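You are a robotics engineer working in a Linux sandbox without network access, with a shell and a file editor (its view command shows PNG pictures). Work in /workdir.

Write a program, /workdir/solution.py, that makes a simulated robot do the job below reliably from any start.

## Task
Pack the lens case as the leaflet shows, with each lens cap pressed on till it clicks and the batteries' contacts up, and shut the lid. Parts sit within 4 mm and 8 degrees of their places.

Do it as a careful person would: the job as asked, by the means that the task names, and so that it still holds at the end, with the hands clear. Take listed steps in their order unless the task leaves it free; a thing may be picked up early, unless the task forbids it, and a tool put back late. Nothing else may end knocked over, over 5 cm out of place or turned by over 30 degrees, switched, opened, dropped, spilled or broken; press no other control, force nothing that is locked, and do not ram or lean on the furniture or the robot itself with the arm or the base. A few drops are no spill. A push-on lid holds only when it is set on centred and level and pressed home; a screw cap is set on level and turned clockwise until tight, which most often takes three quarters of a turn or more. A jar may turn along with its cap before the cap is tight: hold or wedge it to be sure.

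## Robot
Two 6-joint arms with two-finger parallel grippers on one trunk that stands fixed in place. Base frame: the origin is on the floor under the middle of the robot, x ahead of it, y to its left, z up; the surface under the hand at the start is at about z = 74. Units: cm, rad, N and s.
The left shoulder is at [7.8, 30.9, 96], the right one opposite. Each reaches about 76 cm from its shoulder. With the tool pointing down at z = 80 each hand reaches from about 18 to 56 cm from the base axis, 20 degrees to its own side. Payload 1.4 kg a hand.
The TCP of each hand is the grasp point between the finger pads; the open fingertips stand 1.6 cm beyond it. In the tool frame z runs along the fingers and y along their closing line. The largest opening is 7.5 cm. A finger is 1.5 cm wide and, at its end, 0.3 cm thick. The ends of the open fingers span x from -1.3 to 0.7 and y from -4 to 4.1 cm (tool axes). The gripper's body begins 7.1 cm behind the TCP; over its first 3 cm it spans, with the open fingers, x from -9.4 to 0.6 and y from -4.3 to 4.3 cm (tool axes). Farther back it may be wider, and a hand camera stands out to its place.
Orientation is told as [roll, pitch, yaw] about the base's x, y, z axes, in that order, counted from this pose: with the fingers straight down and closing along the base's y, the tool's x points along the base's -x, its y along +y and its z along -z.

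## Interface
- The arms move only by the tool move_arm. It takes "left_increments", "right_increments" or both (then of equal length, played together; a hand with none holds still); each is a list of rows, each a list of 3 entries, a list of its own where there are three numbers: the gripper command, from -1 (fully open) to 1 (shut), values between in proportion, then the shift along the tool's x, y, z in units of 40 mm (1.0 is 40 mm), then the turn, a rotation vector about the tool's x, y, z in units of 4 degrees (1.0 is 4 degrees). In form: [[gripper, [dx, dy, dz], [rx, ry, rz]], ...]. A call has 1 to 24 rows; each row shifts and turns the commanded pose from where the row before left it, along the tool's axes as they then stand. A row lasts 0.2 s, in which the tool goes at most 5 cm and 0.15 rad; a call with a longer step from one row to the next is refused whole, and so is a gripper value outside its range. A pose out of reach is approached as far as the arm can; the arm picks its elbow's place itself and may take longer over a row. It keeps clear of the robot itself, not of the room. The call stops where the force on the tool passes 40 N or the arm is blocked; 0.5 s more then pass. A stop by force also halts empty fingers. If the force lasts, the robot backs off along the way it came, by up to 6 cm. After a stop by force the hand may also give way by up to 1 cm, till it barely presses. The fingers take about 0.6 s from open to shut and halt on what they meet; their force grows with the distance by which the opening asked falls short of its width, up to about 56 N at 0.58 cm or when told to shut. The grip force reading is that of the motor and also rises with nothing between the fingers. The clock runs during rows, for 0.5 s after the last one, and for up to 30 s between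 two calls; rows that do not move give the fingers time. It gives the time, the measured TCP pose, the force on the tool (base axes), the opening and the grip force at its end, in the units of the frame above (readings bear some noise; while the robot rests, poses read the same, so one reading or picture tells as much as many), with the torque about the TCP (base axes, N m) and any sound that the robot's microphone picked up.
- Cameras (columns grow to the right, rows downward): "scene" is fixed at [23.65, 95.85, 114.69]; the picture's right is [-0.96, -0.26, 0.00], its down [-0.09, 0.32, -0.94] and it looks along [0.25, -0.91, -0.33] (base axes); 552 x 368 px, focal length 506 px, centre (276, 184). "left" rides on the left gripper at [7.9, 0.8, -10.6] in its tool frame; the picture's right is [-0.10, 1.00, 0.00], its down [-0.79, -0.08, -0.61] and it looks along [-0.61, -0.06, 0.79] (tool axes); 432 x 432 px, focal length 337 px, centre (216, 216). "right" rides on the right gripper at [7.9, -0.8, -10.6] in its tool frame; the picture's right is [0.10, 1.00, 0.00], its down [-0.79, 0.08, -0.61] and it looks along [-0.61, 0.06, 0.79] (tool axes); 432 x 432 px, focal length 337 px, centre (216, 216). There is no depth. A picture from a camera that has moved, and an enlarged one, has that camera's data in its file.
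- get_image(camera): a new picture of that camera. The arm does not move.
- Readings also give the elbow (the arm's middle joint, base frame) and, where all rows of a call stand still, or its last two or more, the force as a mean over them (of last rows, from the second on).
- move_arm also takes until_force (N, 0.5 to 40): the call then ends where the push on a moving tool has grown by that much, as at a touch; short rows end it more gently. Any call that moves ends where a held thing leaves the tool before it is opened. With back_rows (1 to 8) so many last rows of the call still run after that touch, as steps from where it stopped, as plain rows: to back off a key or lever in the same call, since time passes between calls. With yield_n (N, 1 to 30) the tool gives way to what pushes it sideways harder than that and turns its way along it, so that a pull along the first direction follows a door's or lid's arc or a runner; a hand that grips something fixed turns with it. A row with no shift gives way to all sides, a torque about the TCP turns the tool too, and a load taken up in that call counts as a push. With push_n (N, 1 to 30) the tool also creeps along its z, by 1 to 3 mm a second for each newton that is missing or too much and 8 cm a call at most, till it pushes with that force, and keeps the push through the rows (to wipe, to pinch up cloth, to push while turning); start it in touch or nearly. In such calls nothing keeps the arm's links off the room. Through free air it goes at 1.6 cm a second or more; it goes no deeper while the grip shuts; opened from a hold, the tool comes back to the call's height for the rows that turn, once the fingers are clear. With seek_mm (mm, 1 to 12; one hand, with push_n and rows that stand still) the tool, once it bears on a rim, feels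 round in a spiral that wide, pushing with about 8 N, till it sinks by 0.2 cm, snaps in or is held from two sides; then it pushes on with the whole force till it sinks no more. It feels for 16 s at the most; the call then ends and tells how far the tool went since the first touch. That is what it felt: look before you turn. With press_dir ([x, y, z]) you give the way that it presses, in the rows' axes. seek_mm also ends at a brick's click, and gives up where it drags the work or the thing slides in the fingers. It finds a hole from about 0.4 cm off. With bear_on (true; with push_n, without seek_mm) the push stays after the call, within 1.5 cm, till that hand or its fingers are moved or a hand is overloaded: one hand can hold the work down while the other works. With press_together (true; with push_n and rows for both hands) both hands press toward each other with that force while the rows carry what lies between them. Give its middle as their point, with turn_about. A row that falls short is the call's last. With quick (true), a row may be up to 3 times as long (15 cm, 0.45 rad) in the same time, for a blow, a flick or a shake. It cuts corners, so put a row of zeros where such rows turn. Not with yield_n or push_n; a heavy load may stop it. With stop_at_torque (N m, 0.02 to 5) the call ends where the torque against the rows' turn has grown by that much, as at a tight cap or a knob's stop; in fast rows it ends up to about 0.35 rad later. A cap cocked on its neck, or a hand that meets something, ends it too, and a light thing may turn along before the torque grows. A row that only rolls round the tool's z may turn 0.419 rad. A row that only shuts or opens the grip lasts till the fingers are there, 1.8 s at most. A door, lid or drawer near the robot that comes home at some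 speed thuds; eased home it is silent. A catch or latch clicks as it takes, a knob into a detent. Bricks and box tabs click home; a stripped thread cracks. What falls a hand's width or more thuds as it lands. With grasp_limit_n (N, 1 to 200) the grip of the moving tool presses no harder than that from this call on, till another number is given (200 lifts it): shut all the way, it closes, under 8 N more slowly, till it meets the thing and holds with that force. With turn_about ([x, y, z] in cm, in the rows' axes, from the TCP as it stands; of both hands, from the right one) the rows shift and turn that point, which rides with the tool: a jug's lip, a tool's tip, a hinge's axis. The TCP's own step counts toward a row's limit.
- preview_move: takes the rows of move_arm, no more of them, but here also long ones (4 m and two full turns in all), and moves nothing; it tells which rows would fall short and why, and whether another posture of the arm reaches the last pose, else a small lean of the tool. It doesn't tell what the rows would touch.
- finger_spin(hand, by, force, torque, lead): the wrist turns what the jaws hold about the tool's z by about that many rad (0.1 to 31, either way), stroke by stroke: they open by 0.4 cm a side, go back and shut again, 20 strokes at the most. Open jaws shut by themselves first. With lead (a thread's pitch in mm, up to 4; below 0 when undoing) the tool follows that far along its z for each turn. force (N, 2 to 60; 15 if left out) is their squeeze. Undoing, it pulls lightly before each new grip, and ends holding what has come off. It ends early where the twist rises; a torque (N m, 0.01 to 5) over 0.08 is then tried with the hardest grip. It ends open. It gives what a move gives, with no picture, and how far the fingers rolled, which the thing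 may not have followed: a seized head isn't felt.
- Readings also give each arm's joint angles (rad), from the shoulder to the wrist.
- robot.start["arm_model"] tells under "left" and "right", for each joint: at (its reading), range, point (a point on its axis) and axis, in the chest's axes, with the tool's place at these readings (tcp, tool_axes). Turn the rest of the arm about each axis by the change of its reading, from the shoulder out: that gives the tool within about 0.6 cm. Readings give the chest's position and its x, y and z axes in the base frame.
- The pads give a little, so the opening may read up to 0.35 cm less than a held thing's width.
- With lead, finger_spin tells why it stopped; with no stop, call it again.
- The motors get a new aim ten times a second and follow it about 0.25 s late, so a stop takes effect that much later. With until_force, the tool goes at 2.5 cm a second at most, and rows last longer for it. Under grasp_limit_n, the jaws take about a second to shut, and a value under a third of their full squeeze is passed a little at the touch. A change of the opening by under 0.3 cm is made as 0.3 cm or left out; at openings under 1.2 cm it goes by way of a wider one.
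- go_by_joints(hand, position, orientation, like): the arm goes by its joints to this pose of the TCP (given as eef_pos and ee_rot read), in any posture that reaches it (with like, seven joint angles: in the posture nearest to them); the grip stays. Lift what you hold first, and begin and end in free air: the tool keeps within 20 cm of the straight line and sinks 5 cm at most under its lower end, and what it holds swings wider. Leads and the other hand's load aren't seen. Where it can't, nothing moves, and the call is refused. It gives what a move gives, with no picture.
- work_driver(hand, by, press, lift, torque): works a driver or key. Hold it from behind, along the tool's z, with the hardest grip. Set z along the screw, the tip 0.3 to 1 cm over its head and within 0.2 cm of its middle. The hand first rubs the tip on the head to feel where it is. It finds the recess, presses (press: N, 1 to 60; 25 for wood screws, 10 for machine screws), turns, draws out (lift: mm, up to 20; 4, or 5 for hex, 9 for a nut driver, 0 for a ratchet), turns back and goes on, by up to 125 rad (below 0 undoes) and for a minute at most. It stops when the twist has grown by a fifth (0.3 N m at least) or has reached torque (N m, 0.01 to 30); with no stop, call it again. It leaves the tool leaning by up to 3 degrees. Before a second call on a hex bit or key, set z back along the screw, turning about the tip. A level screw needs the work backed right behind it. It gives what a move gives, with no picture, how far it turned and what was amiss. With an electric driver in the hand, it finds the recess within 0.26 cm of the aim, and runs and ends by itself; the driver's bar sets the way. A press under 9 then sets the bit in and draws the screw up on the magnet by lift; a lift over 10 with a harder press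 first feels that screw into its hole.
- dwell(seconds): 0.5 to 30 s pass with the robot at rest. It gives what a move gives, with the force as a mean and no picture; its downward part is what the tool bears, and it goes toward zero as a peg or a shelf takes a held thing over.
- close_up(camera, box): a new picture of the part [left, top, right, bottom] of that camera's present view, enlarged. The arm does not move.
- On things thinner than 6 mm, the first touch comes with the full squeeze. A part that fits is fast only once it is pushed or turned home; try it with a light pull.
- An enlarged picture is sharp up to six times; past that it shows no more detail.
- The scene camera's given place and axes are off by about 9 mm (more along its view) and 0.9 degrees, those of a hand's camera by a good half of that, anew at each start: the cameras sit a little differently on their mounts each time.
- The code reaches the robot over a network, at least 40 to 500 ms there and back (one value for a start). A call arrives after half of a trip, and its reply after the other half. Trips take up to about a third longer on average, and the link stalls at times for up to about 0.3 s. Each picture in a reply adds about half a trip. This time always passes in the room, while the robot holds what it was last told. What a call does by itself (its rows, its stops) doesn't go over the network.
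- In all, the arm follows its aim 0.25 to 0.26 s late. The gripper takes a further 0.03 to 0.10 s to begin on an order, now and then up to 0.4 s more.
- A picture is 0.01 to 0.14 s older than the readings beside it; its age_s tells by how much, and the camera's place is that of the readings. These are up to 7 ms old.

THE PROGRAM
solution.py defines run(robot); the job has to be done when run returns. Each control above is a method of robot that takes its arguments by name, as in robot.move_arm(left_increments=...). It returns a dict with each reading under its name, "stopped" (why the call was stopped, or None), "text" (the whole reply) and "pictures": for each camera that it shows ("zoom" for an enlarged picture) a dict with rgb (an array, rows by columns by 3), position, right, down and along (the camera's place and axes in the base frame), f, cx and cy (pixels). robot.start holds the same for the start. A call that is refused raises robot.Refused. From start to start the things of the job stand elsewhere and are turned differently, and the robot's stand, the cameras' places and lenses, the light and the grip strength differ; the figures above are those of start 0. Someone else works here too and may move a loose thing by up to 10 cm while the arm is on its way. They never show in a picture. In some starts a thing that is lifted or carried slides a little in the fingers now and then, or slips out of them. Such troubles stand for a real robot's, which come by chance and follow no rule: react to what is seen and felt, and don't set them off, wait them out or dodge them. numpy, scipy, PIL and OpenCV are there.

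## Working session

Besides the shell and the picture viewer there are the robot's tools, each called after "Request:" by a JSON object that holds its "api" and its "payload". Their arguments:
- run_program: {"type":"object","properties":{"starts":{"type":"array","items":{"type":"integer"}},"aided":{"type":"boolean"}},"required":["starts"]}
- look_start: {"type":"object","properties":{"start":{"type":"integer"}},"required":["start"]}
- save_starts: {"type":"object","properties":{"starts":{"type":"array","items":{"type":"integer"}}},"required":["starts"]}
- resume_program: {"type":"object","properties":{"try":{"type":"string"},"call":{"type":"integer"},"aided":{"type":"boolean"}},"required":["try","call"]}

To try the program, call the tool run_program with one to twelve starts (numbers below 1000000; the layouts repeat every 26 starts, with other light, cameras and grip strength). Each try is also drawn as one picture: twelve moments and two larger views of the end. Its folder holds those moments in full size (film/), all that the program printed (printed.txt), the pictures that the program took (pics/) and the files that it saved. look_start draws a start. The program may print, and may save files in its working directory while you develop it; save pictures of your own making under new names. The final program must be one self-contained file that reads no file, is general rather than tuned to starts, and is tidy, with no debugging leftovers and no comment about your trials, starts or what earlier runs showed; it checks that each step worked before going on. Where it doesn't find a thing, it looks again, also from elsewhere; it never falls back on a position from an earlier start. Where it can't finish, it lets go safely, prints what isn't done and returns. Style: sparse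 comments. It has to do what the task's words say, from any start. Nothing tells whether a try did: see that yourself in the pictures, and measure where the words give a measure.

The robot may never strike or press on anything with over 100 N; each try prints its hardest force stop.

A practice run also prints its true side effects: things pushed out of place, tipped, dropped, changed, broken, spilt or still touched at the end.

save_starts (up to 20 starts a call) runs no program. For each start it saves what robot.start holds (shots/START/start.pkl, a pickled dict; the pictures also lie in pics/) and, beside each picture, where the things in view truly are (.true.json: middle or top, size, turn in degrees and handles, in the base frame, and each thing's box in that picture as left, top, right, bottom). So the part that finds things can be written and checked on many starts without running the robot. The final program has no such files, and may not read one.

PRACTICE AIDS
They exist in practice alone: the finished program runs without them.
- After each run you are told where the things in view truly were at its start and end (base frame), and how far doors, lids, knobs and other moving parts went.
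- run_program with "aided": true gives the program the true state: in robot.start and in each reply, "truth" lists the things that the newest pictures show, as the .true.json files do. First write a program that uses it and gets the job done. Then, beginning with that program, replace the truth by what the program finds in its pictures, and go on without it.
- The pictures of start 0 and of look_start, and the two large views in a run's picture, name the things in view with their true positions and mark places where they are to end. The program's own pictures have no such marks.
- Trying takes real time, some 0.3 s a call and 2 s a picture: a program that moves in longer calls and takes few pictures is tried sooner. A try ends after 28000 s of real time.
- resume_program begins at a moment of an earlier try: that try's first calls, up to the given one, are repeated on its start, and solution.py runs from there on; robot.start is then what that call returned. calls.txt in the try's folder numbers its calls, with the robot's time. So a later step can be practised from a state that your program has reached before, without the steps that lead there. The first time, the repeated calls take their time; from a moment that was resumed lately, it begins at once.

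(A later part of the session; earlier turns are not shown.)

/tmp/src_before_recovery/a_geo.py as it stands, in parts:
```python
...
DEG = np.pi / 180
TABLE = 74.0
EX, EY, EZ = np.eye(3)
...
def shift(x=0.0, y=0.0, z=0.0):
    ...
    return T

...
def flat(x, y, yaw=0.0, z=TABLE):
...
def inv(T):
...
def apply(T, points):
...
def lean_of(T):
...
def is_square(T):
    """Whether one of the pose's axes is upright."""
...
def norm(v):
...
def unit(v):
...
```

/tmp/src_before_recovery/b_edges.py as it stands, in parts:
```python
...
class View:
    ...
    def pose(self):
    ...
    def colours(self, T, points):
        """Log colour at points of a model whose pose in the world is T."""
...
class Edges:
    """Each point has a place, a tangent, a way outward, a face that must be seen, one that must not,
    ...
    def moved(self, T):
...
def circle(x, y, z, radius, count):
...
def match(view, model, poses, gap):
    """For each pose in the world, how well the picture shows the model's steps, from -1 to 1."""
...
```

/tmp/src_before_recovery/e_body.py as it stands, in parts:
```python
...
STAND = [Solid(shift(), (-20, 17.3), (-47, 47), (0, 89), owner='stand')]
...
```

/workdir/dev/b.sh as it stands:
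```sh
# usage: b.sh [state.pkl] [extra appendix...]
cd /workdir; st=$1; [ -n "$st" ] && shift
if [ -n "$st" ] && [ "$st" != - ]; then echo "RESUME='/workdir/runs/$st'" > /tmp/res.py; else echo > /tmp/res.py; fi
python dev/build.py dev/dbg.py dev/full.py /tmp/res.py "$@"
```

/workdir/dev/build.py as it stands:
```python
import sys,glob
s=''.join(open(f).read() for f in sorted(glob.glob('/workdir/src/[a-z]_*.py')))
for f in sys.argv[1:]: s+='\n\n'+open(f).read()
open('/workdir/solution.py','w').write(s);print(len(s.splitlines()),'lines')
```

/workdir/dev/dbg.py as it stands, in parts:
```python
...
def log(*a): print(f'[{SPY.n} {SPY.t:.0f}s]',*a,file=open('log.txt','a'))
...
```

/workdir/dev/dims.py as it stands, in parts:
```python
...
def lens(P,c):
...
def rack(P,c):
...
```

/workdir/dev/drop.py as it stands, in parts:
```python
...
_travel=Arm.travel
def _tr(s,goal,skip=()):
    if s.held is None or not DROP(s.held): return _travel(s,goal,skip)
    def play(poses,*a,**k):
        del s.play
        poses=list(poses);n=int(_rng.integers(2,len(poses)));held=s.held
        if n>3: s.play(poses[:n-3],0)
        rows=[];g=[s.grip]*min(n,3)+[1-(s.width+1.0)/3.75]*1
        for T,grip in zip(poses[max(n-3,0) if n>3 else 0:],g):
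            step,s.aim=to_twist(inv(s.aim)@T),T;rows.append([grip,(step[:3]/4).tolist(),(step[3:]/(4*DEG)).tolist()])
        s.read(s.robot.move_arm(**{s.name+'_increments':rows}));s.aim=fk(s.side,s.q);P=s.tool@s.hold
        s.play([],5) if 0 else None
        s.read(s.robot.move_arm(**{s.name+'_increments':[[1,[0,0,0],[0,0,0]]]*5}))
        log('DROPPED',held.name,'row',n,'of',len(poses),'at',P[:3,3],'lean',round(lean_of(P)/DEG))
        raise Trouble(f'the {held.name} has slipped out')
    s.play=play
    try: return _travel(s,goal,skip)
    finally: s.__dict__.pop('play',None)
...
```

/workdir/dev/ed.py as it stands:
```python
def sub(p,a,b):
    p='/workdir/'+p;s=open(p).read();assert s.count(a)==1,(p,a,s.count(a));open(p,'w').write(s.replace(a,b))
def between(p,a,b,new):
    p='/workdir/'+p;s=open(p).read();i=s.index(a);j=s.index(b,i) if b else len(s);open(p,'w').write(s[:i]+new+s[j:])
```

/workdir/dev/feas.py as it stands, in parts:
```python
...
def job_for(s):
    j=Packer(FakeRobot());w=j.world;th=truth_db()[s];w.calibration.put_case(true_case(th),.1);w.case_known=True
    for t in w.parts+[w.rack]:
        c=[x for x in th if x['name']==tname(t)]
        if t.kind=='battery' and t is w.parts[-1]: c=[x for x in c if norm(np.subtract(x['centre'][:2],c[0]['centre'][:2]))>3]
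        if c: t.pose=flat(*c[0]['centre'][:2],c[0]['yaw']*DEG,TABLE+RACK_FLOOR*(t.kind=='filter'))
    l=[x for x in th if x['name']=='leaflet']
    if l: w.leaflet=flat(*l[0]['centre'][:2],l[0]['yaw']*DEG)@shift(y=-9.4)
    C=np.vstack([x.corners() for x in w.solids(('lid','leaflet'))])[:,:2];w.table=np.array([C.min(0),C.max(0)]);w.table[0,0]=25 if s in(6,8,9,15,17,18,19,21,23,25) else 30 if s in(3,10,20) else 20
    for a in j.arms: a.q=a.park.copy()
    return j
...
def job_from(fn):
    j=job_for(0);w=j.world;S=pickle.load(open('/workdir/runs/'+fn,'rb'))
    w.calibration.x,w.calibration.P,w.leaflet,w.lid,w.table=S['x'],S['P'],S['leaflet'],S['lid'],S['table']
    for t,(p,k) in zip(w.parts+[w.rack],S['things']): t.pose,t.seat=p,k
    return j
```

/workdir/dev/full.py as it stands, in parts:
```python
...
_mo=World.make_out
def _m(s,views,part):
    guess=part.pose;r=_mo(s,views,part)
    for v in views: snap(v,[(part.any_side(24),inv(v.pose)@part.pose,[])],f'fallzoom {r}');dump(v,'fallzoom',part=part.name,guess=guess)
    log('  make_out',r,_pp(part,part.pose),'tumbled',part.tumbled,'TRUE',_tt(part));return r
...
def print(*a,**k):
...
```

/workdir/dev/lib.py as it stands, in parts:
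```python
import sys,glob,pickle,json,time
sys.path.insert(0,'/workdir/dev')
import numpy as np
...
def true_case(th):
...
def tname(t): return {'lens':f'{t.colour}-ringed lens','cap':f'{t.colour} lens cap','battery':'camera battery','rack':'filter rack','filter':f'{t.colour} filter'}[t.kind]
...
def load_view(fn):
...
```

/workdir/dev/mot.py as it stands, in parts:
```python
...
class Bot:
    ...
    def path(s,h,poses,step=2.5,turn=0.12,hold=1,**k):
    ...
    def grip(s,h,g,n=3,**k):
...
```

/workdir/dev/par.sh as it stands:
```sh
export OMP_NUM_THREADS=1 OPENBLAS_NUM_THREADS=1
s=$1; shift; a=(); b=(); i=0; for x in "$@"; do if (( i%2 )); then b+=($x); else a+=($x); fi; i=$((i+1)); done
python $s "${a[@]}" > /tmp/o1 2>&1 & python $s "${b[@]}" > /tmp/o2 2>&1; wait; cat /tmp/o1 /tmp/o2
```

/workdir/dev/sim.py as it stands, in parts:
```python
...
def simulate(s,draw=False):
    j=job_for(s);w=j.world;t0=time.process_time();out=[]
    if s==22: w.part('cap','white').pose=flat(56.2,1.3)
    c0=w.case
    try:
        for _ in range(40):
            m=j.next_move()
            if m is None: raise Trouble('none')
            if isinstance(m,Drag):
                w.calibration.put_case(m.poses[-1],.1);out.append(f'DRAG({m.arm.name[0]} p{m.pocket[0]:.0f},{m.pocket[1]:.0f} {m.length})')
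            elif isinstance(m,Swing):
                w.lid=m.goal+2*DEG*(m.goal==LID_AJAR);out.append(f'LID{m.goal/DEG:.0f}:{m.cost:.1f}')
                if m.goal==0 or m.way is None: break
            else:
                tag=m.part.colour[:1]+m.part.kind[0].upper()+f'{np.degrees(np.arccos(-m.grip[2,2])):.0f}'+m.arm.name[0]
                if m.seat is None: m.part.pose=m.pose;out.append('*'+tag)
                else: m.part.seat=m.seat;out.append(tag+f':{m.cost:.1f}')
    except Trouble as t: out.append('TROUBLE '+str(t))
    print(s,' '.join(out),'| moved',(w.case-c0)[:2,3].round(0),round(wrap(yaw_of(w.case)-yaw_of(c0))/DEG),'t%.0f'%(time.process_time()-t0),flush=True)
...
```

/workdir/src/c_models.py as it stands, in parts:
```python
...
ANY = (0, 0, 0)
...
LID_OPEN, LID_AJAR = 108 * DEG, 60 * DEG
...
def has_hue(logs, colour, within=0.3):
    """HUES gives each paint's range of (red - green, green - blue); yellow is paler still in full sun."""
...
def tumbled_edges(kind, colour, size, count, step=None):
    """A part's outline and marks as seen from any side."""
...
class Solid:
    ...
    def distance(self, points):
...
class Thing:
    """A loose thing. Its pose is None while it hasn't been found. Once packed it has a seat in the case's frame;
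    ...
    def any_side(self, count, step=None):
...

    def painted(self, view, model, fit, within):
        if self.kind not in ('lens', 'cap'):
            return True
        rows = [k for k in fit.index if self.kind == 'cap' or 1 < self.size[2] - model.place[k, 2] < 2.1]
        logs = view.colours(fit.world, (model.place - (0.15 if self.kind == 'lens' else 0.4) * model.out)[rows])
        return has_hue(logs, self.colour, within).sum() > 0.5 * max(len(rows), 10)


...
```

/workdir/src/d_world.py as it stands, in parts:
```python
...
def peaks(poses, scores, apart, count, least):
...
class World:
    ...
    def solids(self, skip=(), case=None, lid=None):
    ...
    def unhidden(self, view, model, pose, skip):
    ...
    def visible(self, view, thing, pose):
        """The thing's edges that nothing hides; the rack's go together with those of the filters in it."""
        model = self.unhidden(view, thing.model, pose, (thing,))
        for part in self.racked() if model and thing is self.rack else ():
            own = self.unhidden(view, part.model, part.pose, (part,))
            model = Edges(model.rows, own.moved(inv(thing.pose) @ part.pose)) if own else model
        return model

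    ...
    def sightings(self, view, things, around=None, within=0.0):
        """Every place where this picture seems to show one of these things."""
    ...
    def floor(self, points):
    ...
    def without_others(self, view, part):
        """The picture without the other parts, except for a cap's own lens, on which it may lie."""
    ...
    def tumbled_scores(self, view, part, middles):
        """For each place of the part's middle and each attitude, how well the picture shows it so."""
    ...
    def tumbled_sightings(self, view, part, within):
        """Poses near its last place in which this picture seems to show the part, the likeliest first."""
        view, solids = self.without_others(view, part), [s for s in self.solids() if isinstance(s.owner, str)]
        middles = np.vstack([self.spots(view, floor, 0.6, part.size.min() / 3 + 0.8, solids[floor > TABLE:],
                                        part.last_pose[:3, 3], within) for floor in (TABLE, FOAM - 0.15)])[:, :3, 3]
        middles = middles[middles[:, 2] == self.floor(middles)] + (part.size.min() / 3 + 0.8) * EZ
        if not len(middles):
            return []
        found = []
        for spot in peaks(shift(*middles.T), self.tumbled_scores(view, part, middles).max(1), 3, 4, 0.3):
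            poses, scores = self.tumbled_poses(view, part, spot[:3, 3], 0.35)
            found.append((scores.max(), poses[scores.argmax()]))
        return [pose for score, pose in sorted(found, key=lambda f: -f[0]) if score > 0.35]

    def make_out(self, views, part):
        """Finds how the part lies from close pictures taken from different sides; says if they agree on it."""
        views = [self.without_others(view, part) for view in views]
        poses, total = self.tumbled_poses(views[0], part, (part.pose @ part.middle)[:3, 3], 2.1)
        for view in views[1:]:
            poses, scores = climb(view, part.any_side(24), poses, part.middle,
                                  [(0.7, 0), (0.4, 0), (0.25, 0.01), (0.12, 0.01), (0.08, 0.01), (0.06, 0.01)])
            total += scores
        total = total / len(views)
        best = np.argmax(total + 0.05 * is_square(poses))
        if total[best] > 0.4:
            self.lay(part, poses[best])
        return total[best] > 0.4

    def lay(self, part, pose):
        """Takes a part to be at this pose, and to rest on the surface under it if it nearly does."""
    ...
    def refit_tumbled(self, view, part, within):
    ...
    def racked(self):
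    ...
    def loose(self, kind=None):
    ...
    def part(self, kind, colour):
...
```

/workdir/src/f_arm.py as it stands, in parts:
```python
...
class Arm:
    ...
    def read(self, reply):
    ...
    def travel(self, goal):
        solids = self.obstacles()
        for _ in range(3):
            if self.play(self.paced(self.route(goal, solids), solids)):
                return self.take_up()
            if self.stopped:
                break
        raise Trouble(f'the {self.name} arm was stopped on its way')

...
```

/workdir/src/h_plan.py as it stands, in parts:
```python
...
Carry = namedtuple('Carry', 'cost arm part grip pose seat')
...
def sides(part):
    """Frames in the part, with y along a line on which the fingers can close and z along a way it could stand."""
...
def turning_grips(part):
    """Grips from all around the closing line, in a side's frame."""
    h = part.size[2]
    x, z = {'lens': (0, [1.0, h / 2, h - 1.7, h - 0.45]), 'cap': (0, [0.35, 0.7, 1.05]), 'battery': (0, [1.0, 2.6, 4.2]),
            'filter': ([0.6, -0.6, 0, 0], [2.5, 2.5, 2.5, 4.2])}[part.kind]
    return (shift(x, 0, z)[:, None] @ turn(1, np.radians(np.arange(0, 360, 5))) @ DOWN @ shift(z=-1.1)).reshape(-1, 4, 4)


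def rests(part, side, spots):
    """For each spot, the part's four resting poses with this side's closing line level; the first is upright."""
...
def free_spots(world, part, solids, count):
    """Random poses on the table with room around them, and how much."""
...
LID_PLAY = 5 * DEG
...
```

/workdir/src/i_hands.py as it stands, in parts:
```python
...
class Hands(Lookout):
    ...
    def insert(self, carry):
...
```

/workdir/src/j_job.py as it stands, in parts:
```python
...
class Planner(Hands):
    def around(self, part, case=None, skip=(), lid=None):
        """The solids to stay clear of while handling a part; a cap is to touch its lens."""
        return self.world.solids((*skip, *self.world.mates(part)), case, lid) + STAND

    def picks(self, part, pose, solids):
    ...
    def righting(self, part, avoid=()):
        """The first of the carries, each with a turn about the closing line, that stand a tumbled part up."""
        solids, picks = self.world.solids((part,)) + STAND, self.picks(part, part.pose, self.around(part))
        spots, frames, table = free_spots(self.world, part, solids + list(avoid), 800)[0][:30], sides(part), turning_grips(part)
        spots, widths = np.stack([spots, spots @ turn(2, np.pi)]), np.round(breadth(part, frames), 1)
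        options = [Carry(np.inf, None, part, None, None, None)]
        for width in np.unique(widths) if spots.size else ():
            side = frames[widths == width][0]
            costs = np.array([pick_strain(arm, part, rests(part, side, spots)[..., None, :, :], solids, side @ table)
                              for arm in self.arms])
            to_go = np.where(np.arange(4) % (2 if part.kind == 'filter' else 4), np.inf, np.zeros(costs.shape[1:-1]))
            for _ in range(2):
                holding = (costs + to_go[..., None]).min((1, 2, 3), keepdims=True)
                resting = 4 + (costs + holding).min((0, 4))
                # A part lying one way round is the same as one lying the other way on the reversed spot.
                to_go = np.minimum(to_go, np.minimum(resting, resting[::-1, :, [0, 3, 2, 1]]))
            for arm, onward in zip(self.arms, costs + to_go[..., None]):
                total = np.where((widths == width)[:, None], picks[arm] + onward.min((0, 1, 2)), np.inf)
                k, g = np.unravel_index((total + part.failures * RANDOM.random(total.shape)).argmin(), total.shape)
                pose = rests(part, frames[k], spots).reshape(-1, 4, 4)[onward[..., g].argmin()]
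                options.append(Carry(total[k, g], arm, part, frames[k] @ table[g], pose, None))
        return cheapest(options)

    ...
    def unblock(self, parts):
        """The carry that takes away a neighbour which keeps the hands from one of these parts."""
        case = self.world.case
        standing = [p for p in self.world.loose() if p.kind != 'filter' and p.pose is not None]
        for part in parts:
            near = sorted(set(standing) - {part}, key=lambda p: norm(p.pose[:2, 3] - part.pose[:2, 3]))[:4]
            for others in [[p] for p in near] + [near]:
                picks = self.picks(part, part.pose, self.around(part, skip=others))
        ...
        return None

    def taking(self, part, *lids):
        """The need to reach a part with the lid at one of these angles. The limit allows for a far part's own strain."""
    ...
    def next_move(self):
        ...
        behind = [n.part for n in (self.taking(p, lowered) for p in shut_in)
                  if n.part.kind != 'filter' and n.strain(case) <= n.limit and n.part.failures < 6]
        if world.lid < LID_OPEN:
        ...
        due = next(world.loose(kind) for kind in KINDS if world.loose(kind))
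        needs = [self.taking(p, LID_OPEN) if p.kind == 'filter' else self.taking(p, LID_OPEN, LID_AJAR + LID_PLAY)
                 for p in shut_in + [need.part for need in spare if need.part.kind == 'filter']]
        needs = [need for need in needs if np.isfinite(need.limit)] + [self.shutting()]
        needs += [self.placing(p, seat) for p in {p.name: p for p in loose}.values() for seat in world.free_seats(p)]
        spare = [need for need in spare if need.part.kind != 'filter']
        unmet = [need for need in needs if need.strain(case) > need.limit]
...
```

```bash
cd /workdir; cat > /tmp/e2.py <<'EOF'
import sys; sys.path.insert(0,'/workdir/dev')
from ed import *
sub('src/d_world.py','''        for part in self.racked() if model and thing is self.rack else ():
            own = self.unhidden(view, part.model, part.pose, (part,))
            model = Edges(model.rows, own.moved(inv(thing.pose) @ part.pose)) if own else model
''','''        for part in self.racked() if model and thing is self.rack else ():
            own = part.pose is not None and self.unhidden(view, part.model, part.pose, (part,))
            model = Edges(model.rows, own.moved(part.slot)) if own else model
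''')
sub('src/j_job.py',"standing = [p for p in self.world.loose() if p.kind != 'filter' and p.pose is not None]","standing = [p for p in self.world.loose() if p.slot is None and p.pose is not None]")
sub('src/j_job.py',"if n.part.kind != 'filter' and n.strain","if n.part.slot is None and n.strain")
sub('src/j_job.py',"""self.taking(p, LID_OPEN) if p.kind == 'filter' else self.taking(p, LID_OPEN, LID_AJAR + LID_PLAY)
                 for p in shut_in + [need.part for need in spare if need.part.kind == 'filter']]""","""self.taking(p, LID_OPEN, LID_AJAR + LID_PLAY) if p.slot is None else self.taking(p, LID_OPEN)
                 for p in shut_in + [need.part for need in spare if need.part.slot is not None]]""")
sub('src/j_job.py',"spare = [need for need in spare if need.part.kind != 'filter']","spare = [need for need in spare if need.part.slot is None]")
sub('dev/feas.py',"    l=[x for x in th if x['name']=='leaflet']","    for t in w.loose('filter'): t.slot=inv(w.rack.pose)@t.pose\n    l=[x for x in th if x['name']=='leaflet']")
sub('dev/feas.py',"t.pose,t.seat=p,k\n","t.pose,t.seat=p,k\n    for t,e in zip(w.parts+[w.rack],S.get('extra',[])): t.slot,t.tumbled,t.last_pose=e\n")
sub('dev/sim.py',"if m.seat is None: m.part.pose=m.pose;out","m.part.slot=None\n                if m.seat is None: w.lay(m.part,m.pose);out")
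sub('dev/drop.py',"def _tr(s,goal,skip=()):","def _tr(s,goal):")
s=open('/workdir/dev/drop.py').read().replace('_travel(s,goal,skip)','_travel(s,goal)');open('/workdir/dev/drop.py','w').write(s)
EOF
python /tmp/e2.py; cat > dev/t2.py <<'EOF'
from feas import *
rng=np.random.default_rng(int(sys.argv[1]))
for s in rng.choice([0,1,2,4,5,7,8,9,13,16,17,18,19,21],14):
    j=job_for(int(s));w=j.world;p=w.parts[rng.choice([0,3,4,7,8,11])];k=rng.choice({'lens':[1,1,2],'cap':[2],'filter':[1],'battery':[1,1,2]}[p.kind])
    side=sides(p)[0 if p.kind=='filter' else rng.integers(4)]
    while True:
        spot=flat(*((p.pose+w.case)[:2,3]/2+rng.normal(0,9,2)),rng.uniform(0,6.3))
        on=w.floor(spot[:3,3])>TABLE
        if spot[0,3]>w.table[0,0]+3 and min(x.distance(spot[:3,3]+EZ*z) for x in w.solids((p,'case') if on else (p,)) for z in ((5,8) if on else (1,4)))>3: break
    spot[2,3]=w.floor(spot[:3,3]);p.slot=None;w.lay(p,rests(p,side,spot)[k]);out=[];t0=time.process_time()
    for _ in range(5):
        if not p.tumbled: break
        c=j.righting(p)
        if not np.isfinite(c.cost): out.append('INF');break
        out.append(f"{c.arm.name[0]} {c.cost:.1f} t{np.degrees(np.arccos(-(p.pose@c.grip)[2,2])):.0f}>{np.degrees(np.arccos(-(c.pose@c.grip)[2,2])):.0f} pad{(c.grip@shift(z=1.1))[:3,3].round(1)} lean{lean_of(c.pose)/DEG:.0f}");w.lay(p,c.pose)
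    print(s,p.name,'k',k,'at',spot[:3,3].round(0),' | '.join(out),'t%.1f'%(time.process_time()-t0),flush=True)
EOF
cd dev; bash par.sh t2.py 1 2
```

```text
8 white lens k 1 at [41. 18. 74.] l 5.3 t43>50 pad[-0.   0.   4.1] lean0 t4.5
9 white cap k 2 at [50. -7. 78.] r 20.6 t5>5 pad[-0.  -0.   0.4] lean180 | l 14.1 t50>40 pad[0.  0.  0.4] lean90 | l 5.4 t40>50 pad[0. 0. 1.] lean0 t3.0
17 red cap k 2 at [54.  9. 78.] l 20.5 t5>5 pad[0.  0.  0.4] lean180 | l 18.4 t35>55 pad[0.  0.  0.4] lean90 | l 10.1 t10>10 pad[0.  0.  0.4] lean90 | l 4.9 t40>50 pad[0. 0. 1.] lean0 t5.3
21 orange filter k 1 at [46. 14. 78.] l 11.2 t0>0 pad[-0.6  0.   2.5] lean90 | l 4.9 t50>40 pad[-0.6  0.   2.5] lean180 t8.8
0 white cap k 2 at [40. -4. 78.] INF t1.5
2 red cap k 2 at [ 46. -33.  74.] r 15.4 t50>40 pad[0.  0.  0.4] lean90 | r 6.1 t40>50 pad[0. 0. 1.] lean0 t3.1
18 battery k 2 at [39. -7. 78.] r 13.9 t45>45 pad[-0.  0.  1.] lean90 | r 4.6 t35>55 pad[0.  0.  2.6] lean0 t4.2
21 battery k 2 at [ 47. -11.  78.] r 13.9 t55>35 pad[0. 0. 1.] lean90 | l 4.6 t45>45 pad[0.  0.  4.2] lean0 t4.3
4 red cap k 2 at [ 53. -28.  74.] INF t1.3
5 battery k 2 at [ 35. -21.  78.] r 15.0 t55>35 pad[-0.  0.  1.] lean90 | r 4.7 t35>55 pad[0.  0.  4.2] lean0 t3.1
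19 red lens k 1 at [40.  9. 78.] l 4.6 t45>45 pad[0.  0.  3.1] lean0 t0.8
7 white cap k 2 at [ 33. -24.  78.] INF t0.9
4 white cap k 2 at [ 38. -18.  78.] r 19.8 t5>5 pad[0.  0.  0.4] lean180 | r 18.2 t50>40 pad[0.  0.  0.4] lean90 | r 9.7 t0>0 pad[0.  0.  0.4] lean90 | r 4.5 t40>50 pad[0. 0. 1.] lean0 t4.6
18 red lens k 2 at [57.  6. 74.] l 13.2 t50>40 pad[0. 0. 1.] lean90 | r 4.5 t50>40 pad[0.  0.  4.4] lean0 t2.1
18 battery k 1 at [32. -9. 78.] l 5.2 t35>55 pad[0.  0.  4.2] lean0 t5.4
4 white lens k 2 at [37. 12. 74.] l 14.6 t55>35 pad[0. 0. 1.] lean90 | l 4.8 t40>50 pad[0. 0. 1.] lean0 t2.9
1 battery k 2 at [35. -9. 78.] r 14.6 t45>45 pad[0. 0. 1.] lean90 | r 5.1 t35>55 pad[0.  0.  2.6] lean0 t4.2
5 orange filter k 1 at [39. 11. 74.] INF t2.7
7 white lens k 1 at [56. 10. 74.] l 4.8 t48>45 pad[0.  0.  5.4] lean0 t1.0
18 battery k 1 at [ 36. -29.  74.] r 15.1 t45>45 pad[0. 0. 1.] lean90 | r 4.9 t30>60 pad[0.  0.  4.2] lean0 t4.7
8 red lens k 2 at [49.  8. 78.] r 13.6 t55>35 pad[-0.  0.  1.] lean90 | r 4.8 t40>50 pad[0.  0.  4.4] lean0 t3.5
1 white cap k 2 at [ 25. -17.  74.] l 20.3 t50>40 pad[0.  0.  0.4] lean90 | r 11.5 t30>25 pad[0. 0. 1.] lean90 | r 5.0 t40>50 pad[0. 0. 1.] lean0 t3.5
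5 orange filter k 1 at [41. -0. 78.] INF t2.8
13 orange filter k 1 at [34. -2. 78.] r 10.9 t0>0 pad[-0.6 -0.   2.5] lean90 | r 4.8 t50>40 pad[-0.6  0.   2.5] lean90 t5.2
18 red cap k 2 at [ 41. -28.  74.] INF t1.0
17 battery k 2 at [ 60. -13.  74.] INF t2.1
21 battery k 2 at [ 47. -13.  78.] r 13.3 t55>35 pad[ 0. -0.  1.] lean90 | l 4.5 t50>40 pad[0.  0.  2.6] lean0 t3.9
2 orange filter k 1 at [56. -8. 78.] INF t3.3
```

```bash
cd /workdir/dev; python - <<'EOF'
s=open('t2.py').read()
s=s.replace("out.append('INF');break","out.append('INF picks %s room %.1f spots %d'%([int(np.isfinite(t).sum()) for t in j.picks(p,p.pose,j.around(p)).values()],min(x.distance(spot[:3,3]+EZ*2) for x in w.solids((p,'case'))),len(free_spots(w,p,w.solids((p,))+STAND,800)[0])));u=j.unblock([p]);out.append(str(u and u.part.name));break")
s=s.replace("    print(s,p.name","    if 'INF' in ''.join(out): print(s,p.name")
open('t2.py','w').write(s)
EOF
bash par.sh t2.py 1 2
```

```text
0 white cap k 2 at [40. -4. 78.] INF picks [16, 12] room 4.9 spots 117 | red lens t3.8
4 red cap k 2 at [ 53. -28.  74.] INF picks [0, 0] room 5.3 spots 188 | None t2.0
7 white cap k 2 at [ 33. -24.  78.] INF picks [54, 0] room 9.9 spots 80 | battery t2.6
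4 white cap k 2 at [ 38. -18.  78.] INF picks [28, 0] room 6.7 spots 204 | battery t4.4
5 orange filter k 1 at [39. 11. 74.] INF picks [0, 0] room 3.2 spots 81 | red lens t4.3
5 orange filter k 1 at [41. -0. 78.] INF picks [0, 0] room 3.9 spots 99 | None t4.6
18 red cap k 2 at [ 41. -28.  74.] INF picks [0, 0] room 5.0 spots 155 | None t1.6
2 orange filter k 1 at [56. -8. 78.] INF picks [0, 0] room 14.4 spots 101 | None t5.4
```

```bash
cd /workdir; cat > /tmp/e3.py <<'EOF'
import sys; sys.path.insert(0,'/workdir/dev')
from ed import *
sub('src/h_plan.py',"'filter': ([0.6, -0.6, 0, 0], [2.5, 2.5, 2.5, 4.2])}","'filter': ([0.6, -0.6, 0.3, -0.3, 0], [2.5, 2.5, 2.5, 2.5, 4.0])}")
sub('src/j_job.py',"800)[0][:30], sides(part)","800)[0][:45], sides(part)")
sub('src/j_job.py',"            for _ in range(2):\n                holding","            for _ in range(3):\n                holding")
sub('src/j_job.py',"picks[arm] + onward.min((0, 1, 2)), np.inf)","picks[arm] + onward.min((0, 1, 2)) + 0.4 * lever, np.inf)")
sub('src/j_job.py',"""        options = [Carry(np.inf, None, part, None, None, None)]
        for width in""","""        options, lever = [Carry(np.inf, None, part, None, None, None)], norm((table @ shift(z=1.1) - part.middle)[:, :3, 3])
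        for width in""")
sub('src/j_job.py','''        """The solids to stay clear of while handling a part; a cap is to touch its lens."""
''','''        """The solids to stay clear of while handling a part; a cap is to touch its lens, and foam may be grazed."""
        case = shift(z=-0.3 * part.tumbled) @ (self.world.case if case is None else case)
''')
EOF
python /tmp/e3.py; cd dev; bash par.sh t2.py 1 2; bash par.sh sim.py 0 4 9 17
```

```text
4 red cap k 2 at [ 53. -28.  74.] INF picks [0, 0] room 5.3 spots 187 | None t1.8
5 orange filter k 1 at [39. 11. 74.] INF picks [0, 0] room 3.2 spots 102 | red lens t10.2
18 red cap k 2 at [ 41. -28.  74.] INF picks [0, 0] room 5.0 spots 135 | None t2.6
0 DRAG(r p10,-4 3) LID60:0.8 *yC16r *gL24l LID108:0.8 yL0l:1.1 rL0l:1.2 gL16l:1.2 wL24l:1.8 gC0r:1.2 yC0r:1.3 rC8r:2.5 wC16r:2.5 bF8l:1.4 gF8l:1.4 oF48l:6.2 B0r:1.3 B0r:1.3 LID0:1.2 | moved [-1.  2.] -6 t19
9 DRAG(r p11,4 3) LID60:0.7 *yC16r *wC40r LID108:0.7 gL24r:2.1 wL24l:2.3 rL40r:3.7 yL40l:3.8 wC0r:0.8 yC8r:1.5 rC32r:4.1 gC40r:5.6 gF32l:3.0 bF40l:4.1 oF48l:5.7 B0r:1.3 B0r:1.4 LID0:1.0 | moved [3. 0.] 2 t21
4 LID60:0.6 *gC16r LID108:0.6 *gL0l gL8r:0.9 yL32r:2.5 rL32r:2.7 wL32l:2.9 wC0r:0.8 gC0r:0.9 yC16r:2.4 rC24r:3.6 gF24l:2.8 bF32l:3.0 oF40l:4.0 B8r:1.6 B0r:1.9 LID0:0.7 | moved [0. 0.] 0 t13
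17 DRAG(l p-11,4 5) LID60:0.8 *gL0l LID108:0.8 yL0l:0.9 gL8l:0.9 wL16l:1.1 rL16l:1.5 rC0r:1.8 yC16r:2.3 *gC0r gC0l:1.4 *wC0r wC8l:1.8 bF16l:1.6 gF16l:1.7 oF8l:3.6 B24r:2.1 B40r:4.0 LID0:1.0 | moved [-5. -1.] 4 t23
```

```bash
cd /workdir/dev; cat > t.py <<'EOF'
from lib import *
mode=sys.argv[1]
step={'a':None,'b':(0.45,-0.25,-1),'c':(1,0.2,-0.6),'d':ANY}[mode]
if step: Thing.any_side=lambda s,count,st=None:tumbled_edges(s.kind,s.colour,s.size,count,step)
fs=sorted(glob.glob('/workdir/runs/03[3-6]_start*/views/*fallen*'));res=[]
for fa in fs:
    d,w,v=load_view(fa);p=d['thing']
    if p.name not in('battery','white cap','grey filter'): continue
    t=max(d['known'][tname(p)],key=lambda x:x['tilt'])
    if not [x for x in d['truth'] if x['name']==tname(p)]: continue
    G=w.case@inv(true_case([x for l in d['known'].values() for x in l]));c=apply(G,np.array([t['centre']]))[0]
    if p.kind=='battery':
        p=[q for q in w.parts if q.kind=='battery' and q.pose is None][0]
        if 'at' not in d and v.n>280: t=min(d['known'][tname(p)],key=lambda x:x['tilt']);c=apply(G,np.array([t['centre']]))[0]
    p.pose=None;p.last_pose=shift(*c+[3,3,0]);t0=time.time()
    if '033' in fa:
        for q in w.parts: 
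            if q.pose is not None and q.pose[2,3]>74.65: q.pose=None
    P=w.tumbled_sightings(v,p,13);fine=p.any_side(48)
    print(mode,fa.split('/')[3][:3],v.n,p.name,'%.1fs'%(time.time()-t0),'tilt',t['tilt'],'z',round(c[2]),[(round(norm((T@p.middle)[:3,3]-c),1),round(lean_of(T)/DEG),round(match(v,fine,T[None],0.06)[0],2)) for T in P])
EOF
export OMP_NUM_THREADS=1; (python t.py a; python t.py b) > /tmp/o1 2>&1 & (python t.py c; python t.py d) > /tmp/o2 2>&1; wait; cat /tmp/o1 /tmp/o2 | sed 's/np.float64//g'
```

```text
a 033 257 grey filter 9.2s tilt 83 z 79 [((0.3), 82, (0.97)), ((4.5), 159, (0.9)), ((6.3), 65, (0.69)), ((15.8), 87, (0.57))]
a 033 277 battery 6.4s tilt 39 z 80 [((1.0), 154, (0.98)), ((8.8), 110, (0.83)), ((13.6), 68, (0.74)), ((13.0), 96, (0.58))]
a 033 291 battery 6.4s tilt 0 z 77 [((8.9), 116, (0.75)), ((9.6), 107, (0.71)), ((13.9), 108, (0.56))]
a 033 293 battery 4.5s tilt 0 z 77 [((1.0), 180, (0.75)), ((12.8), 105, (0.62)), ((4.7), 180, (0.46)), ((10.1), 111, (0.42))]
a 036 212 white cap 2.9s tilt 0 z 75 [((0.4), 44, (0.91)), ((4.5), 90, (0.49)), ((5.1), 108, (0.51)), ((7.0), 48, (0.47))]
a 036 214 white cap 2.4s tilt 0 z 75 [((0.8), 18, (1.0)), ((4.3), 115, (0.75)), ((5.2), 90, (0.6)), ((5.2), 95, (0.53))]
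a 036 217 white cap 2.3s tilt 0 z 75 [((0.7), 20, (0.96)), ((8.6), 75, (0.56)), ((5.0), 96, (0.55))]
a 036 255 grey filter 6.8s tilt 90 z 76 [((2.7), 134, (0.91)), ((8.9), 160, (0.8)), ((7.9), 146, (0.78)), ((11.6), 158, (0.58))]
a 036 257 grey filter 6.1s tilt 90 z 76 [((1.8), 63, (1.0)), ((8.6), 87, (0.72)), ((3.7), 158, (0.68)), ((3.7), 152, (0.59))]
a 036 260 grey filter 5.2s tilt 90 z 76 [((0.6), 178, (0.86)), ((10.5), 137, (0.71)), ((8.4), 180, (0.65)), ((3.3), 158, (0.49))]
a 036 280 battery 4.7s tilt 90 z 76 [((0.5), 90, (0.97)), ((4.6), 130, (0.46)), ((3.6), 137, (0.6)), ((7.6), 134, (0.4))]
a 036 283 battery 4.5s tilt 90 z 76 [((0.6), 90, (0.94)), ((13.2), 124, (0.7)), ((6.2), 69, (0.58)), ((2.6), 73, (0.62))]
a 036 286 battery 5.4s tilt 90 z 76 [((0.4), 160, (0.94)), ((13.9), 144, (0.58)), ((5.3), 90, (0.55)), ((6.6), 83, (0.43))]
b 033 257 grey filter 7.3s tilt 83 z 79 [((3.6), 146, (0.75)), ((17.4), 118, (0.86)), ((14.8), 118, (0.7)), ((4.4), 68, (0.57))]
b 033 277 battery 5.3s tilt 39 z 80 [((10.7), 131, (0.73)), ((14.2), 142, (0.55)), ((1.6), 138, (0.52)), ((13.8), 124, (0.44))]
b 033 291 battery 5.7s tilt 0 z 77 [((13.2), 153, (0.61)), ((14.1), 163, (0.61)), ((1.0), 9, (0.49)), ((13.9), 157, (0.47))]
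b 033 293 battery 4.0s tilt 0 z 77 []
b 036 212 white cap 2.4s tilt 0 z 75 []
b 036 214 white cap 1.9s tilt 0 z 75 [((2.3), 65, (0.69))]
b 036 217 white cap 2.2s tilt 0 z 75 [((2.6), 64, (0.69))]
b 036 255 grey filter 5.9s tilt 90 z 76 [((5.3), 156, (0.6)), ((2.3), 53, (0.51)), ((4.5), 54, (0.52))]
b 036 257 grey filter 4.7s tilt 90 z 76 [((1.8), 155, (0.69)), ((8.6), 54, (0.66)), ((5.0), 59, (0.64)), ((8.4), 160, (0.48))]
b 036 260 grey filter 5.1s tilt 90 z 76 [((2.9), 161, (0.71)), ((3.7), 110, (0.55)), ((4.5), 72, (0.45))]
b 036 280 battery 4.3s tilt 90 z 76 [((4.7), 157, (0.75))]
b 036 283 battery 4.3s tilt 90 z 76 [((4.7), 162, (0.73)), ((9.2), 54, (0.4))]
b 036 286 battery 4.6s tilt 90 z 76 [((3.7), 136, (0.74)), ((4.3), 83, (0.44))]
c 033 257 grey filter 8.5s tilt 83 z 79 [((0.4), 81, (0.81)), ((4.5), 158, (0.88)), ((7.9), 97, (0.84)), ((6.2), 17, (0.61))]
c 033 277 battery 6.5s tilt 39 z 80 [((1.1), 23, (0.83)), ((13.0), 124, (0.78)), ((11.3), 114, (0.68)), ((7.9), 91, (0.55))]
c 033 291 battery 7.3s tilt 0 z 77 [((14.4), 122, (0.71)), ((13.3), 147, (0.65)), ((9.0), 89, (0.57)), ((10.8), 68, (0.52))]
c 033 293 battery 4.6s tilt 0 z 77 [((1.7), 6, (0.54))]
c 036 212 white cap 2.7s tilt 0 z 75 [((0.3), 3, (0.83))]
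c 036 214 white cap 2.1s tilt 0 z 75 [((0.9), 15, (0.96)), ((5.0), 118, (0.6))]
c 036 217 white cap 2.3s tilt 0 z 75 [((0.9), 27, (0.97))]
c 036 255 grey filter 7.5s tilt 90 z 76 [((2.3), 180, (0.66)), ((12.3), 21, (0.59))]
c 036 257 grey filter 7.1s tilt 90 z 76 [((1.6), 104, (0.93)), ((8.7), 24, (0.68)), ((9.9), 138, (0.65)), ((7.7), 157, (0.49))]
c 036 260 grey filter 5.0s tilt 90 z 76 [((0.5), 178, (0.74)), ((11.0), 128, (0.59)), ((5.0), 156, (0.55))]
c 036 280 battery 4.6s tilt 90 z 76 [((0.7), 90, (0.83))]
c 036 283 battery 4.1s tilt 90 z 76 [((0.7), 92, (0.8)), ((13.5), 143, (0.62))]
c 036 286 battery 5.6s tilt 90 z 76 [((0.9), 124, (0.9)), ((14.4), 159, (0.65)), ((16.0), 128, (0.56)), ((4.3), 130, (0.43))]
d 033 257 grey filter 12.1s tilt 83 z 79 [((0.9), 96, (0.95)), ((4.5), 158, (0.89)), ((4.6), 129, (0.65)), ((15.4), 32, (0.71))]
d 033 277 battery 8.6s tilt 39 z 80 [((13.6), 90, (0.74)), ((11.7), 67, (0.73)), ((1.2), 110, (0.71)), ((11.0), 140, (0.61))]
d 033 291 battery 9.5s tilt 0 z 77 [((13.6), 153, (0.66)), ((8.7), 143, (0.71)), ((9.1), 90, (0.65)), ((0.9), 0, (0.65))]
d 033 293 battery 6.6s tilt 0 z 77 [((1.7), 7, (0.65))]
d 036 212 white cap 3.4s tilt 0 z 75 [((1.0), 0, (0.89))]
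d 036 214 white cap 2.8s tilt 0 z 75 [((0.9), 15, (0.97)), ((3.0), 65, (0.71)), ((4.9), 63, (0.64))]
d 036 217 white cap 3.1s tilt 0 z 75 [((0.8), 24, (0.99)), ((5.0), 64, (0.74)), ((2.5), 64, (0.67))]
d 036 255 grey filter 9.7s tilt 90 z 76 [((5.3), 156, (0.69)), ((2.3), 90, (0.68)), ((3.5), 113, (0.54))]
d 036 257 grey filter 7.5s tilt 90 z 76 [((1.5), 180, (0.85)), ((4.8), 37, (0.75)), ((8.7), 157, (0.57)), ((8.2), 25, (0.6))]
d 036 260 grey filter 8.0s tilt 90 z 76 [((1.0), 180, (0.7)), ((3.0), 161, (0.73)), ((10.1), 116, (0.58)), ((4.4), 74, (0.58))]
d 036 280 battery 8.4s tilt 90 z 76 [((0.7), 90, (0.87)), ((4.3), 148, (0.75)), ((7.1), 138, (0.65))]
d 036 283 battery 6.4s tilt 90 z 76 [((3.8), 148, (0.7)), ((0.4), 90, (0.71)), ((5.3), 180, (0.42))]
d 036 286 battery 7.2s tilt 90 z 76 [((0.8), 122, (0.94)), ((4.3), 150, (0.64)), ((14.4), 64, (0.34)), ((8.6), 117, (0.37))]
```

```bash
cd /workdir; cat > /tmp/e4.py <<'EOF'
import sys; sys.path.insert(0,'/workdir/dev')
from ed import *
sub('src/d_world.py','''        view, solids = self.without_others(view, part), [s for s in self.solids() if isinstance(s.owner, str)]
''','''        standing = self.sightings(view, [part], part.last_pose[:3, 3], within) if part.kind != 'filter' else []
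        found = [(0.5 + fit.merit, fit.world) for fit in standing]
        view, solids = self.without_others(view, part), [s for s in self.solids() if isinstance(s.owner, str)]
''')
sub('src/d_world.py','''        if not len(middles):
            return []
        found = []
        for spot in peaks(shift(*middles.T), self.tumbled_scores(view, part, middles).max(1), 3, 4, 0.3):
''','''        for spot in peaks(shift(*middles.T), self.tumbled_scores(view, part, middles).max(1), 3, 4, 0.3) if len(middles) else ():
''')
sub('src/d_world.py',"if score > 0.35]","if score > 0.55]")
sub('src/d_world.py','''        total = total / len(views)
        best = np.argmax(total + 0.05 * is_square(poses))
        if total[best] > 0.4:
            self.lay(part, poses[best])
        return total[best] > 0.4
''','''        best = np.argmax(total / len(views) + 0.05 * is_square(poses))
        if total[best] < 0.55 * len(views) or not part.shows_paint(views[-1], poses[best]):
            return False
        self.lay(part, poses[best])
        return True
''')
sub('src/c_models.py','''    def painted(self''','''    def shows_paint(self, view, pose):
        """False where the picture shows another colour on a cap, or on the near side of a lens's ring."""
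        if self.period:
            return True
        r, h = self.size[0] / 2, self.size[2]
        place, _, out = circle(0, 0, h - 1.6, r, 60) if self.kind == 'lens' else circle(0, 0, h / 2, r / 2, 60)
        near = (unit((inv(pose) @ view.pose)[:3, 3] - place) * out).sum(1) > (0.25 if self.kind == 'lens' else -1)
        logs = view.colours(pose, place[near])
        return has_hue(logs, self.colour, 0.55).sum() >= 0.3 * np.isfinite(logs[:, 0]).sum()

    def painted(self''')
sub('dev/full.py',"    guess=part.pose;r=_mo(s,views,part)\n","    guess=part.pose;r=_mo(s,views,part);log('  totals',[round(match(s.without_others(v,part),part.any_side(24),part.pose[None],0.048)[0],2) for v in views[-1:]])\n")
EOF
python /tmp/e4.py; cd dev; cat > t.py <<'EOF'
from lib import *
fs=sorted(glob.glob('/workdir/runs/036_start*/views/*fallzoom*'))
G={}
for fa in fs:
    d,w,v=load_view(fa);G.setdefault((d['part'],v.n//12 if 0 else d['part']),[]).append((d,w,v))
_c=climb
def climb(*a):
    r=_c(*a);global LAST;LAST=LAST+[r[1]];return r
for k,L in G.items():
  for (d,w,v),(_,_,v2) in zip(L,L[1:]):
    p=d['thing'];t=max(d['known'][tname(p)],key=lambda x:x['tilt'])
    Gm=w.case@inv(true_case([x for l in d['known'].values() for x in l]));c=apply(Gm,np.array([t['centre']]))[0]
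    if p.kind=='battery': p=[q for q in w.parts if q.kind=='battery' and q.pose is None][0]
    p.pose=shift(*c+[.5,-.5,0])@inv(p.middle);LAST=[];t0=time.time();r=w.make_out([v,v2],p);tot=(LAST[0]+LAST[1])/2
    f=w.refit_tumbled(v2,p,1.2) if p.tumbled else None
    print(v.n,p.name,r,'tot %.2f'%tot.max(),'err',((p.pose@p.middle)[:3,3]-c).round(1),'lean',round(lean_of(p.pose)/DEG),'true',t['tilt'],p.tumbled,f and (round(f.support,2),f.count,(f.world-p.pose)[:3,3].round(2)),[q.colour for q in w.parts if q.kind==p.kind and q.shows_paint(v2,p.pose)],'%.1fs'%(time.time()-t0));p.pose=None
EOF
python t.py
```

```text
Traceback (most recent call last):
  File "/workdir/dev/t.py", line 14, in <module>
    p.pose=shift(*c+[.5,-.5,0])@inv(p.middle);LAST=[];t0=time.time();r=w.make_out([v,v2],p);tot=(LAST[0]+LAST[1])/2
                                                                                                 ~~~~^^^
IndexError: list index out of range
```

```bash
cd /workdir/dev; sed -i 's/^for k,L in G.items():/import lib;lib.climb=climb\nfor k,L in G.items():/' t.py; python t.py
```

```text
85 red lens True tot 1.05 err [-0.1  0.4  0. ] lean 0 true 0 False None ['red', 'white'] 1.1s
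106 yellow lens True tot 1.02 err [-0.4 -0.2  0. ] lean 0 true 0 False None ['red', 'yellow', 'green', 'white'] 1.1s
127 white lens True tot 1.13 err [-0.3  0.2 -0. ] lean 90 true 90 True (0.91, 116, array([-0.04,  0.02,  0.25])) ['red', 'yellow', 'green', 'white'] 1.3s
150 red cap True tot 1.35 err [ 0.3 -0.1  0. ] lean 0 true 0 False None ['red'] 0.7s
173 yellow cap True tot 1.31 err [-0.1 -0.   0. ] lean 0 true 0 False None ['yellow'] 0.7s
194 green cap True tot 1.30 err [ 0.1 -0.1  0. ] lean 0 true 0 False None ['green'] 0.7s
215 white cap True tot 1.32 err [-0.1 -0.2  0. ] lean 0 true 0 False None ['yellow', 'green', 'white'] 0.7s
237 blue filter True tot 1.50 err [-0.1  0.4  0. ] lean 90 true 90 True (0.99, 93, array([ 0.03,  0.01, -0.07])) ['orange', 'blue', 'grey'] 1.1s
258 grey filter True tot 1.24 err [-0.1  0.   0. ] lean 0 true 90 False None ['orange', 'blue', 'grey'] 1.0s
284 battery True tot 1.25 err [ 0.3 -0.1  0. ] lean 90 true 90 True (0.89, 77, array([-0.02, -0.01, -0.12])) ['', ''] 0.9s
```

```bash
cd /workdir; cat > /tmp/x.py <<'EOF'
_todo=['white lens','green lens','red cap','orange filter','battery']
def DROP(part):
    if part.name in _todo and not part.tumbled: _todo.remove(part.name);return True
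    return False
EOF
bash dev/b.sh - dev/drop.py /tmp/x.py
```

```text
2599 lines
```

Request:
{"api": "run_program", "payload": {"starts": [1], "aided": true}}

```text
start 1: the program ran to its end; ended at 1625 s after 914 calls; force stops 2, the hardest at 43 N; side effects: lens cap is still touched; picture: runs/037_start1/film.png
truly, at the start (base frame, cm): lens case middle [37.3, -1.8, 75.9], turned -91.0 degrees; red-ringed lens middle [38.0, 41.4, 76.4], turned 81.0 degrees; yellow-ringed lens middle [32.2, 21.2, 76.6], turned -107.0 degrees; green-ringed lens middle [28.7, 31.8, 76.7], turned -151.0 degrees; orange filter middle [52.9, 21.8, 77.1], turned -92.0 degrees; blue filter middle [53.1, 30.2, 77.1], turned -92.0 degrees; grey filter middle [53.0, 26.0, 77.1], turned -92.0 degrees; camera battery middle [28.4, -21.7, 76.6], turned -39.0 degrees; camera battery middle [38.3, -40.8, 76.6], turned 59.0 degrees; red lens cap middle [36.0, -23.8, 74.7], turned 172.0 degrees; yellow lens cap middle [48.1, -36.1, 74.7], turned 155.0 degrees; green lens cap middle [27.8, -47.9, 74.7], turned -144.0 degrees; lens case lid middle [53.2, -2.1, 85.5], turned to 108.0 degrees (shut 0.0, open 108.0); filter rack middle [53.0, 26.0, 75.0], turned -92.0 degrees
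truly, at the end (base frame, cm): lens case middle [37.5, -1.2, 75.9], turned -91.0 degrees; red-ringed lens middle [36.1, 28.0, 76.5], turned 21.0 degrees; yellow-ringed lens middle [43.0, 2.1, 77.4], turned 177.0 degrees; green-ringed lens middle [34.9, -5.6, 79.8], turned 32.0 degrees; white-ringed lens middle [42.8, -12.6, 77.7], turned 14.0 degrees; orange filter middle [52.9, 21.8, 77.1], turned -92.0 degrees; blue filter middle [53.1, 30.2, 77.1], turned -92.0 degrees; grey filter middle [53.0, 26.0, 77.1], turned -92.0 degrees; camera battery middle [28.4, -21.7, 76.6], turned -39.0 degrees; camera battery middle [38.3, -40.8, 76.6], turned 59.0 degrees; red lens cap middle [36.1, 28.0, 78.5], turned -172.0 degrees; yellow lens cap middle [43.0, 2.1, 79.6], turned -90.0 degrees; green lens cap middle [45.4, -24.4, 74.7], turned 55.0 degrees; white lens cap middle [42.8, -12.6, 80.2], turned 67.0 degrees; filter rack middle [53.0, 26.0, 75.0], turned -92.0 degrees; lens case lid middle [53.4, -1.5, 85.5], turned to 108.0 degrees (shut 0.0, open 108.0)
truly, parts that move: lens case lid turns from 0 (shut) to 108 (open) degrees: 108 at the start, 62.1 to 108 on the way, 108 at the end
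the white lens has slipped out
the green lens has slipped out
the green cap does not go in
the right hand met something
the red cap has slipped out
the green cap is not where it was thought to be
the red cap has swung in the fingers
the green cap does not go in
the red cap is not where it was thought to be
the right arm was stopped on its way
the right arm was stopped on its way
the left hand met something
the left hand met something
Not finished: the left hand met something
```

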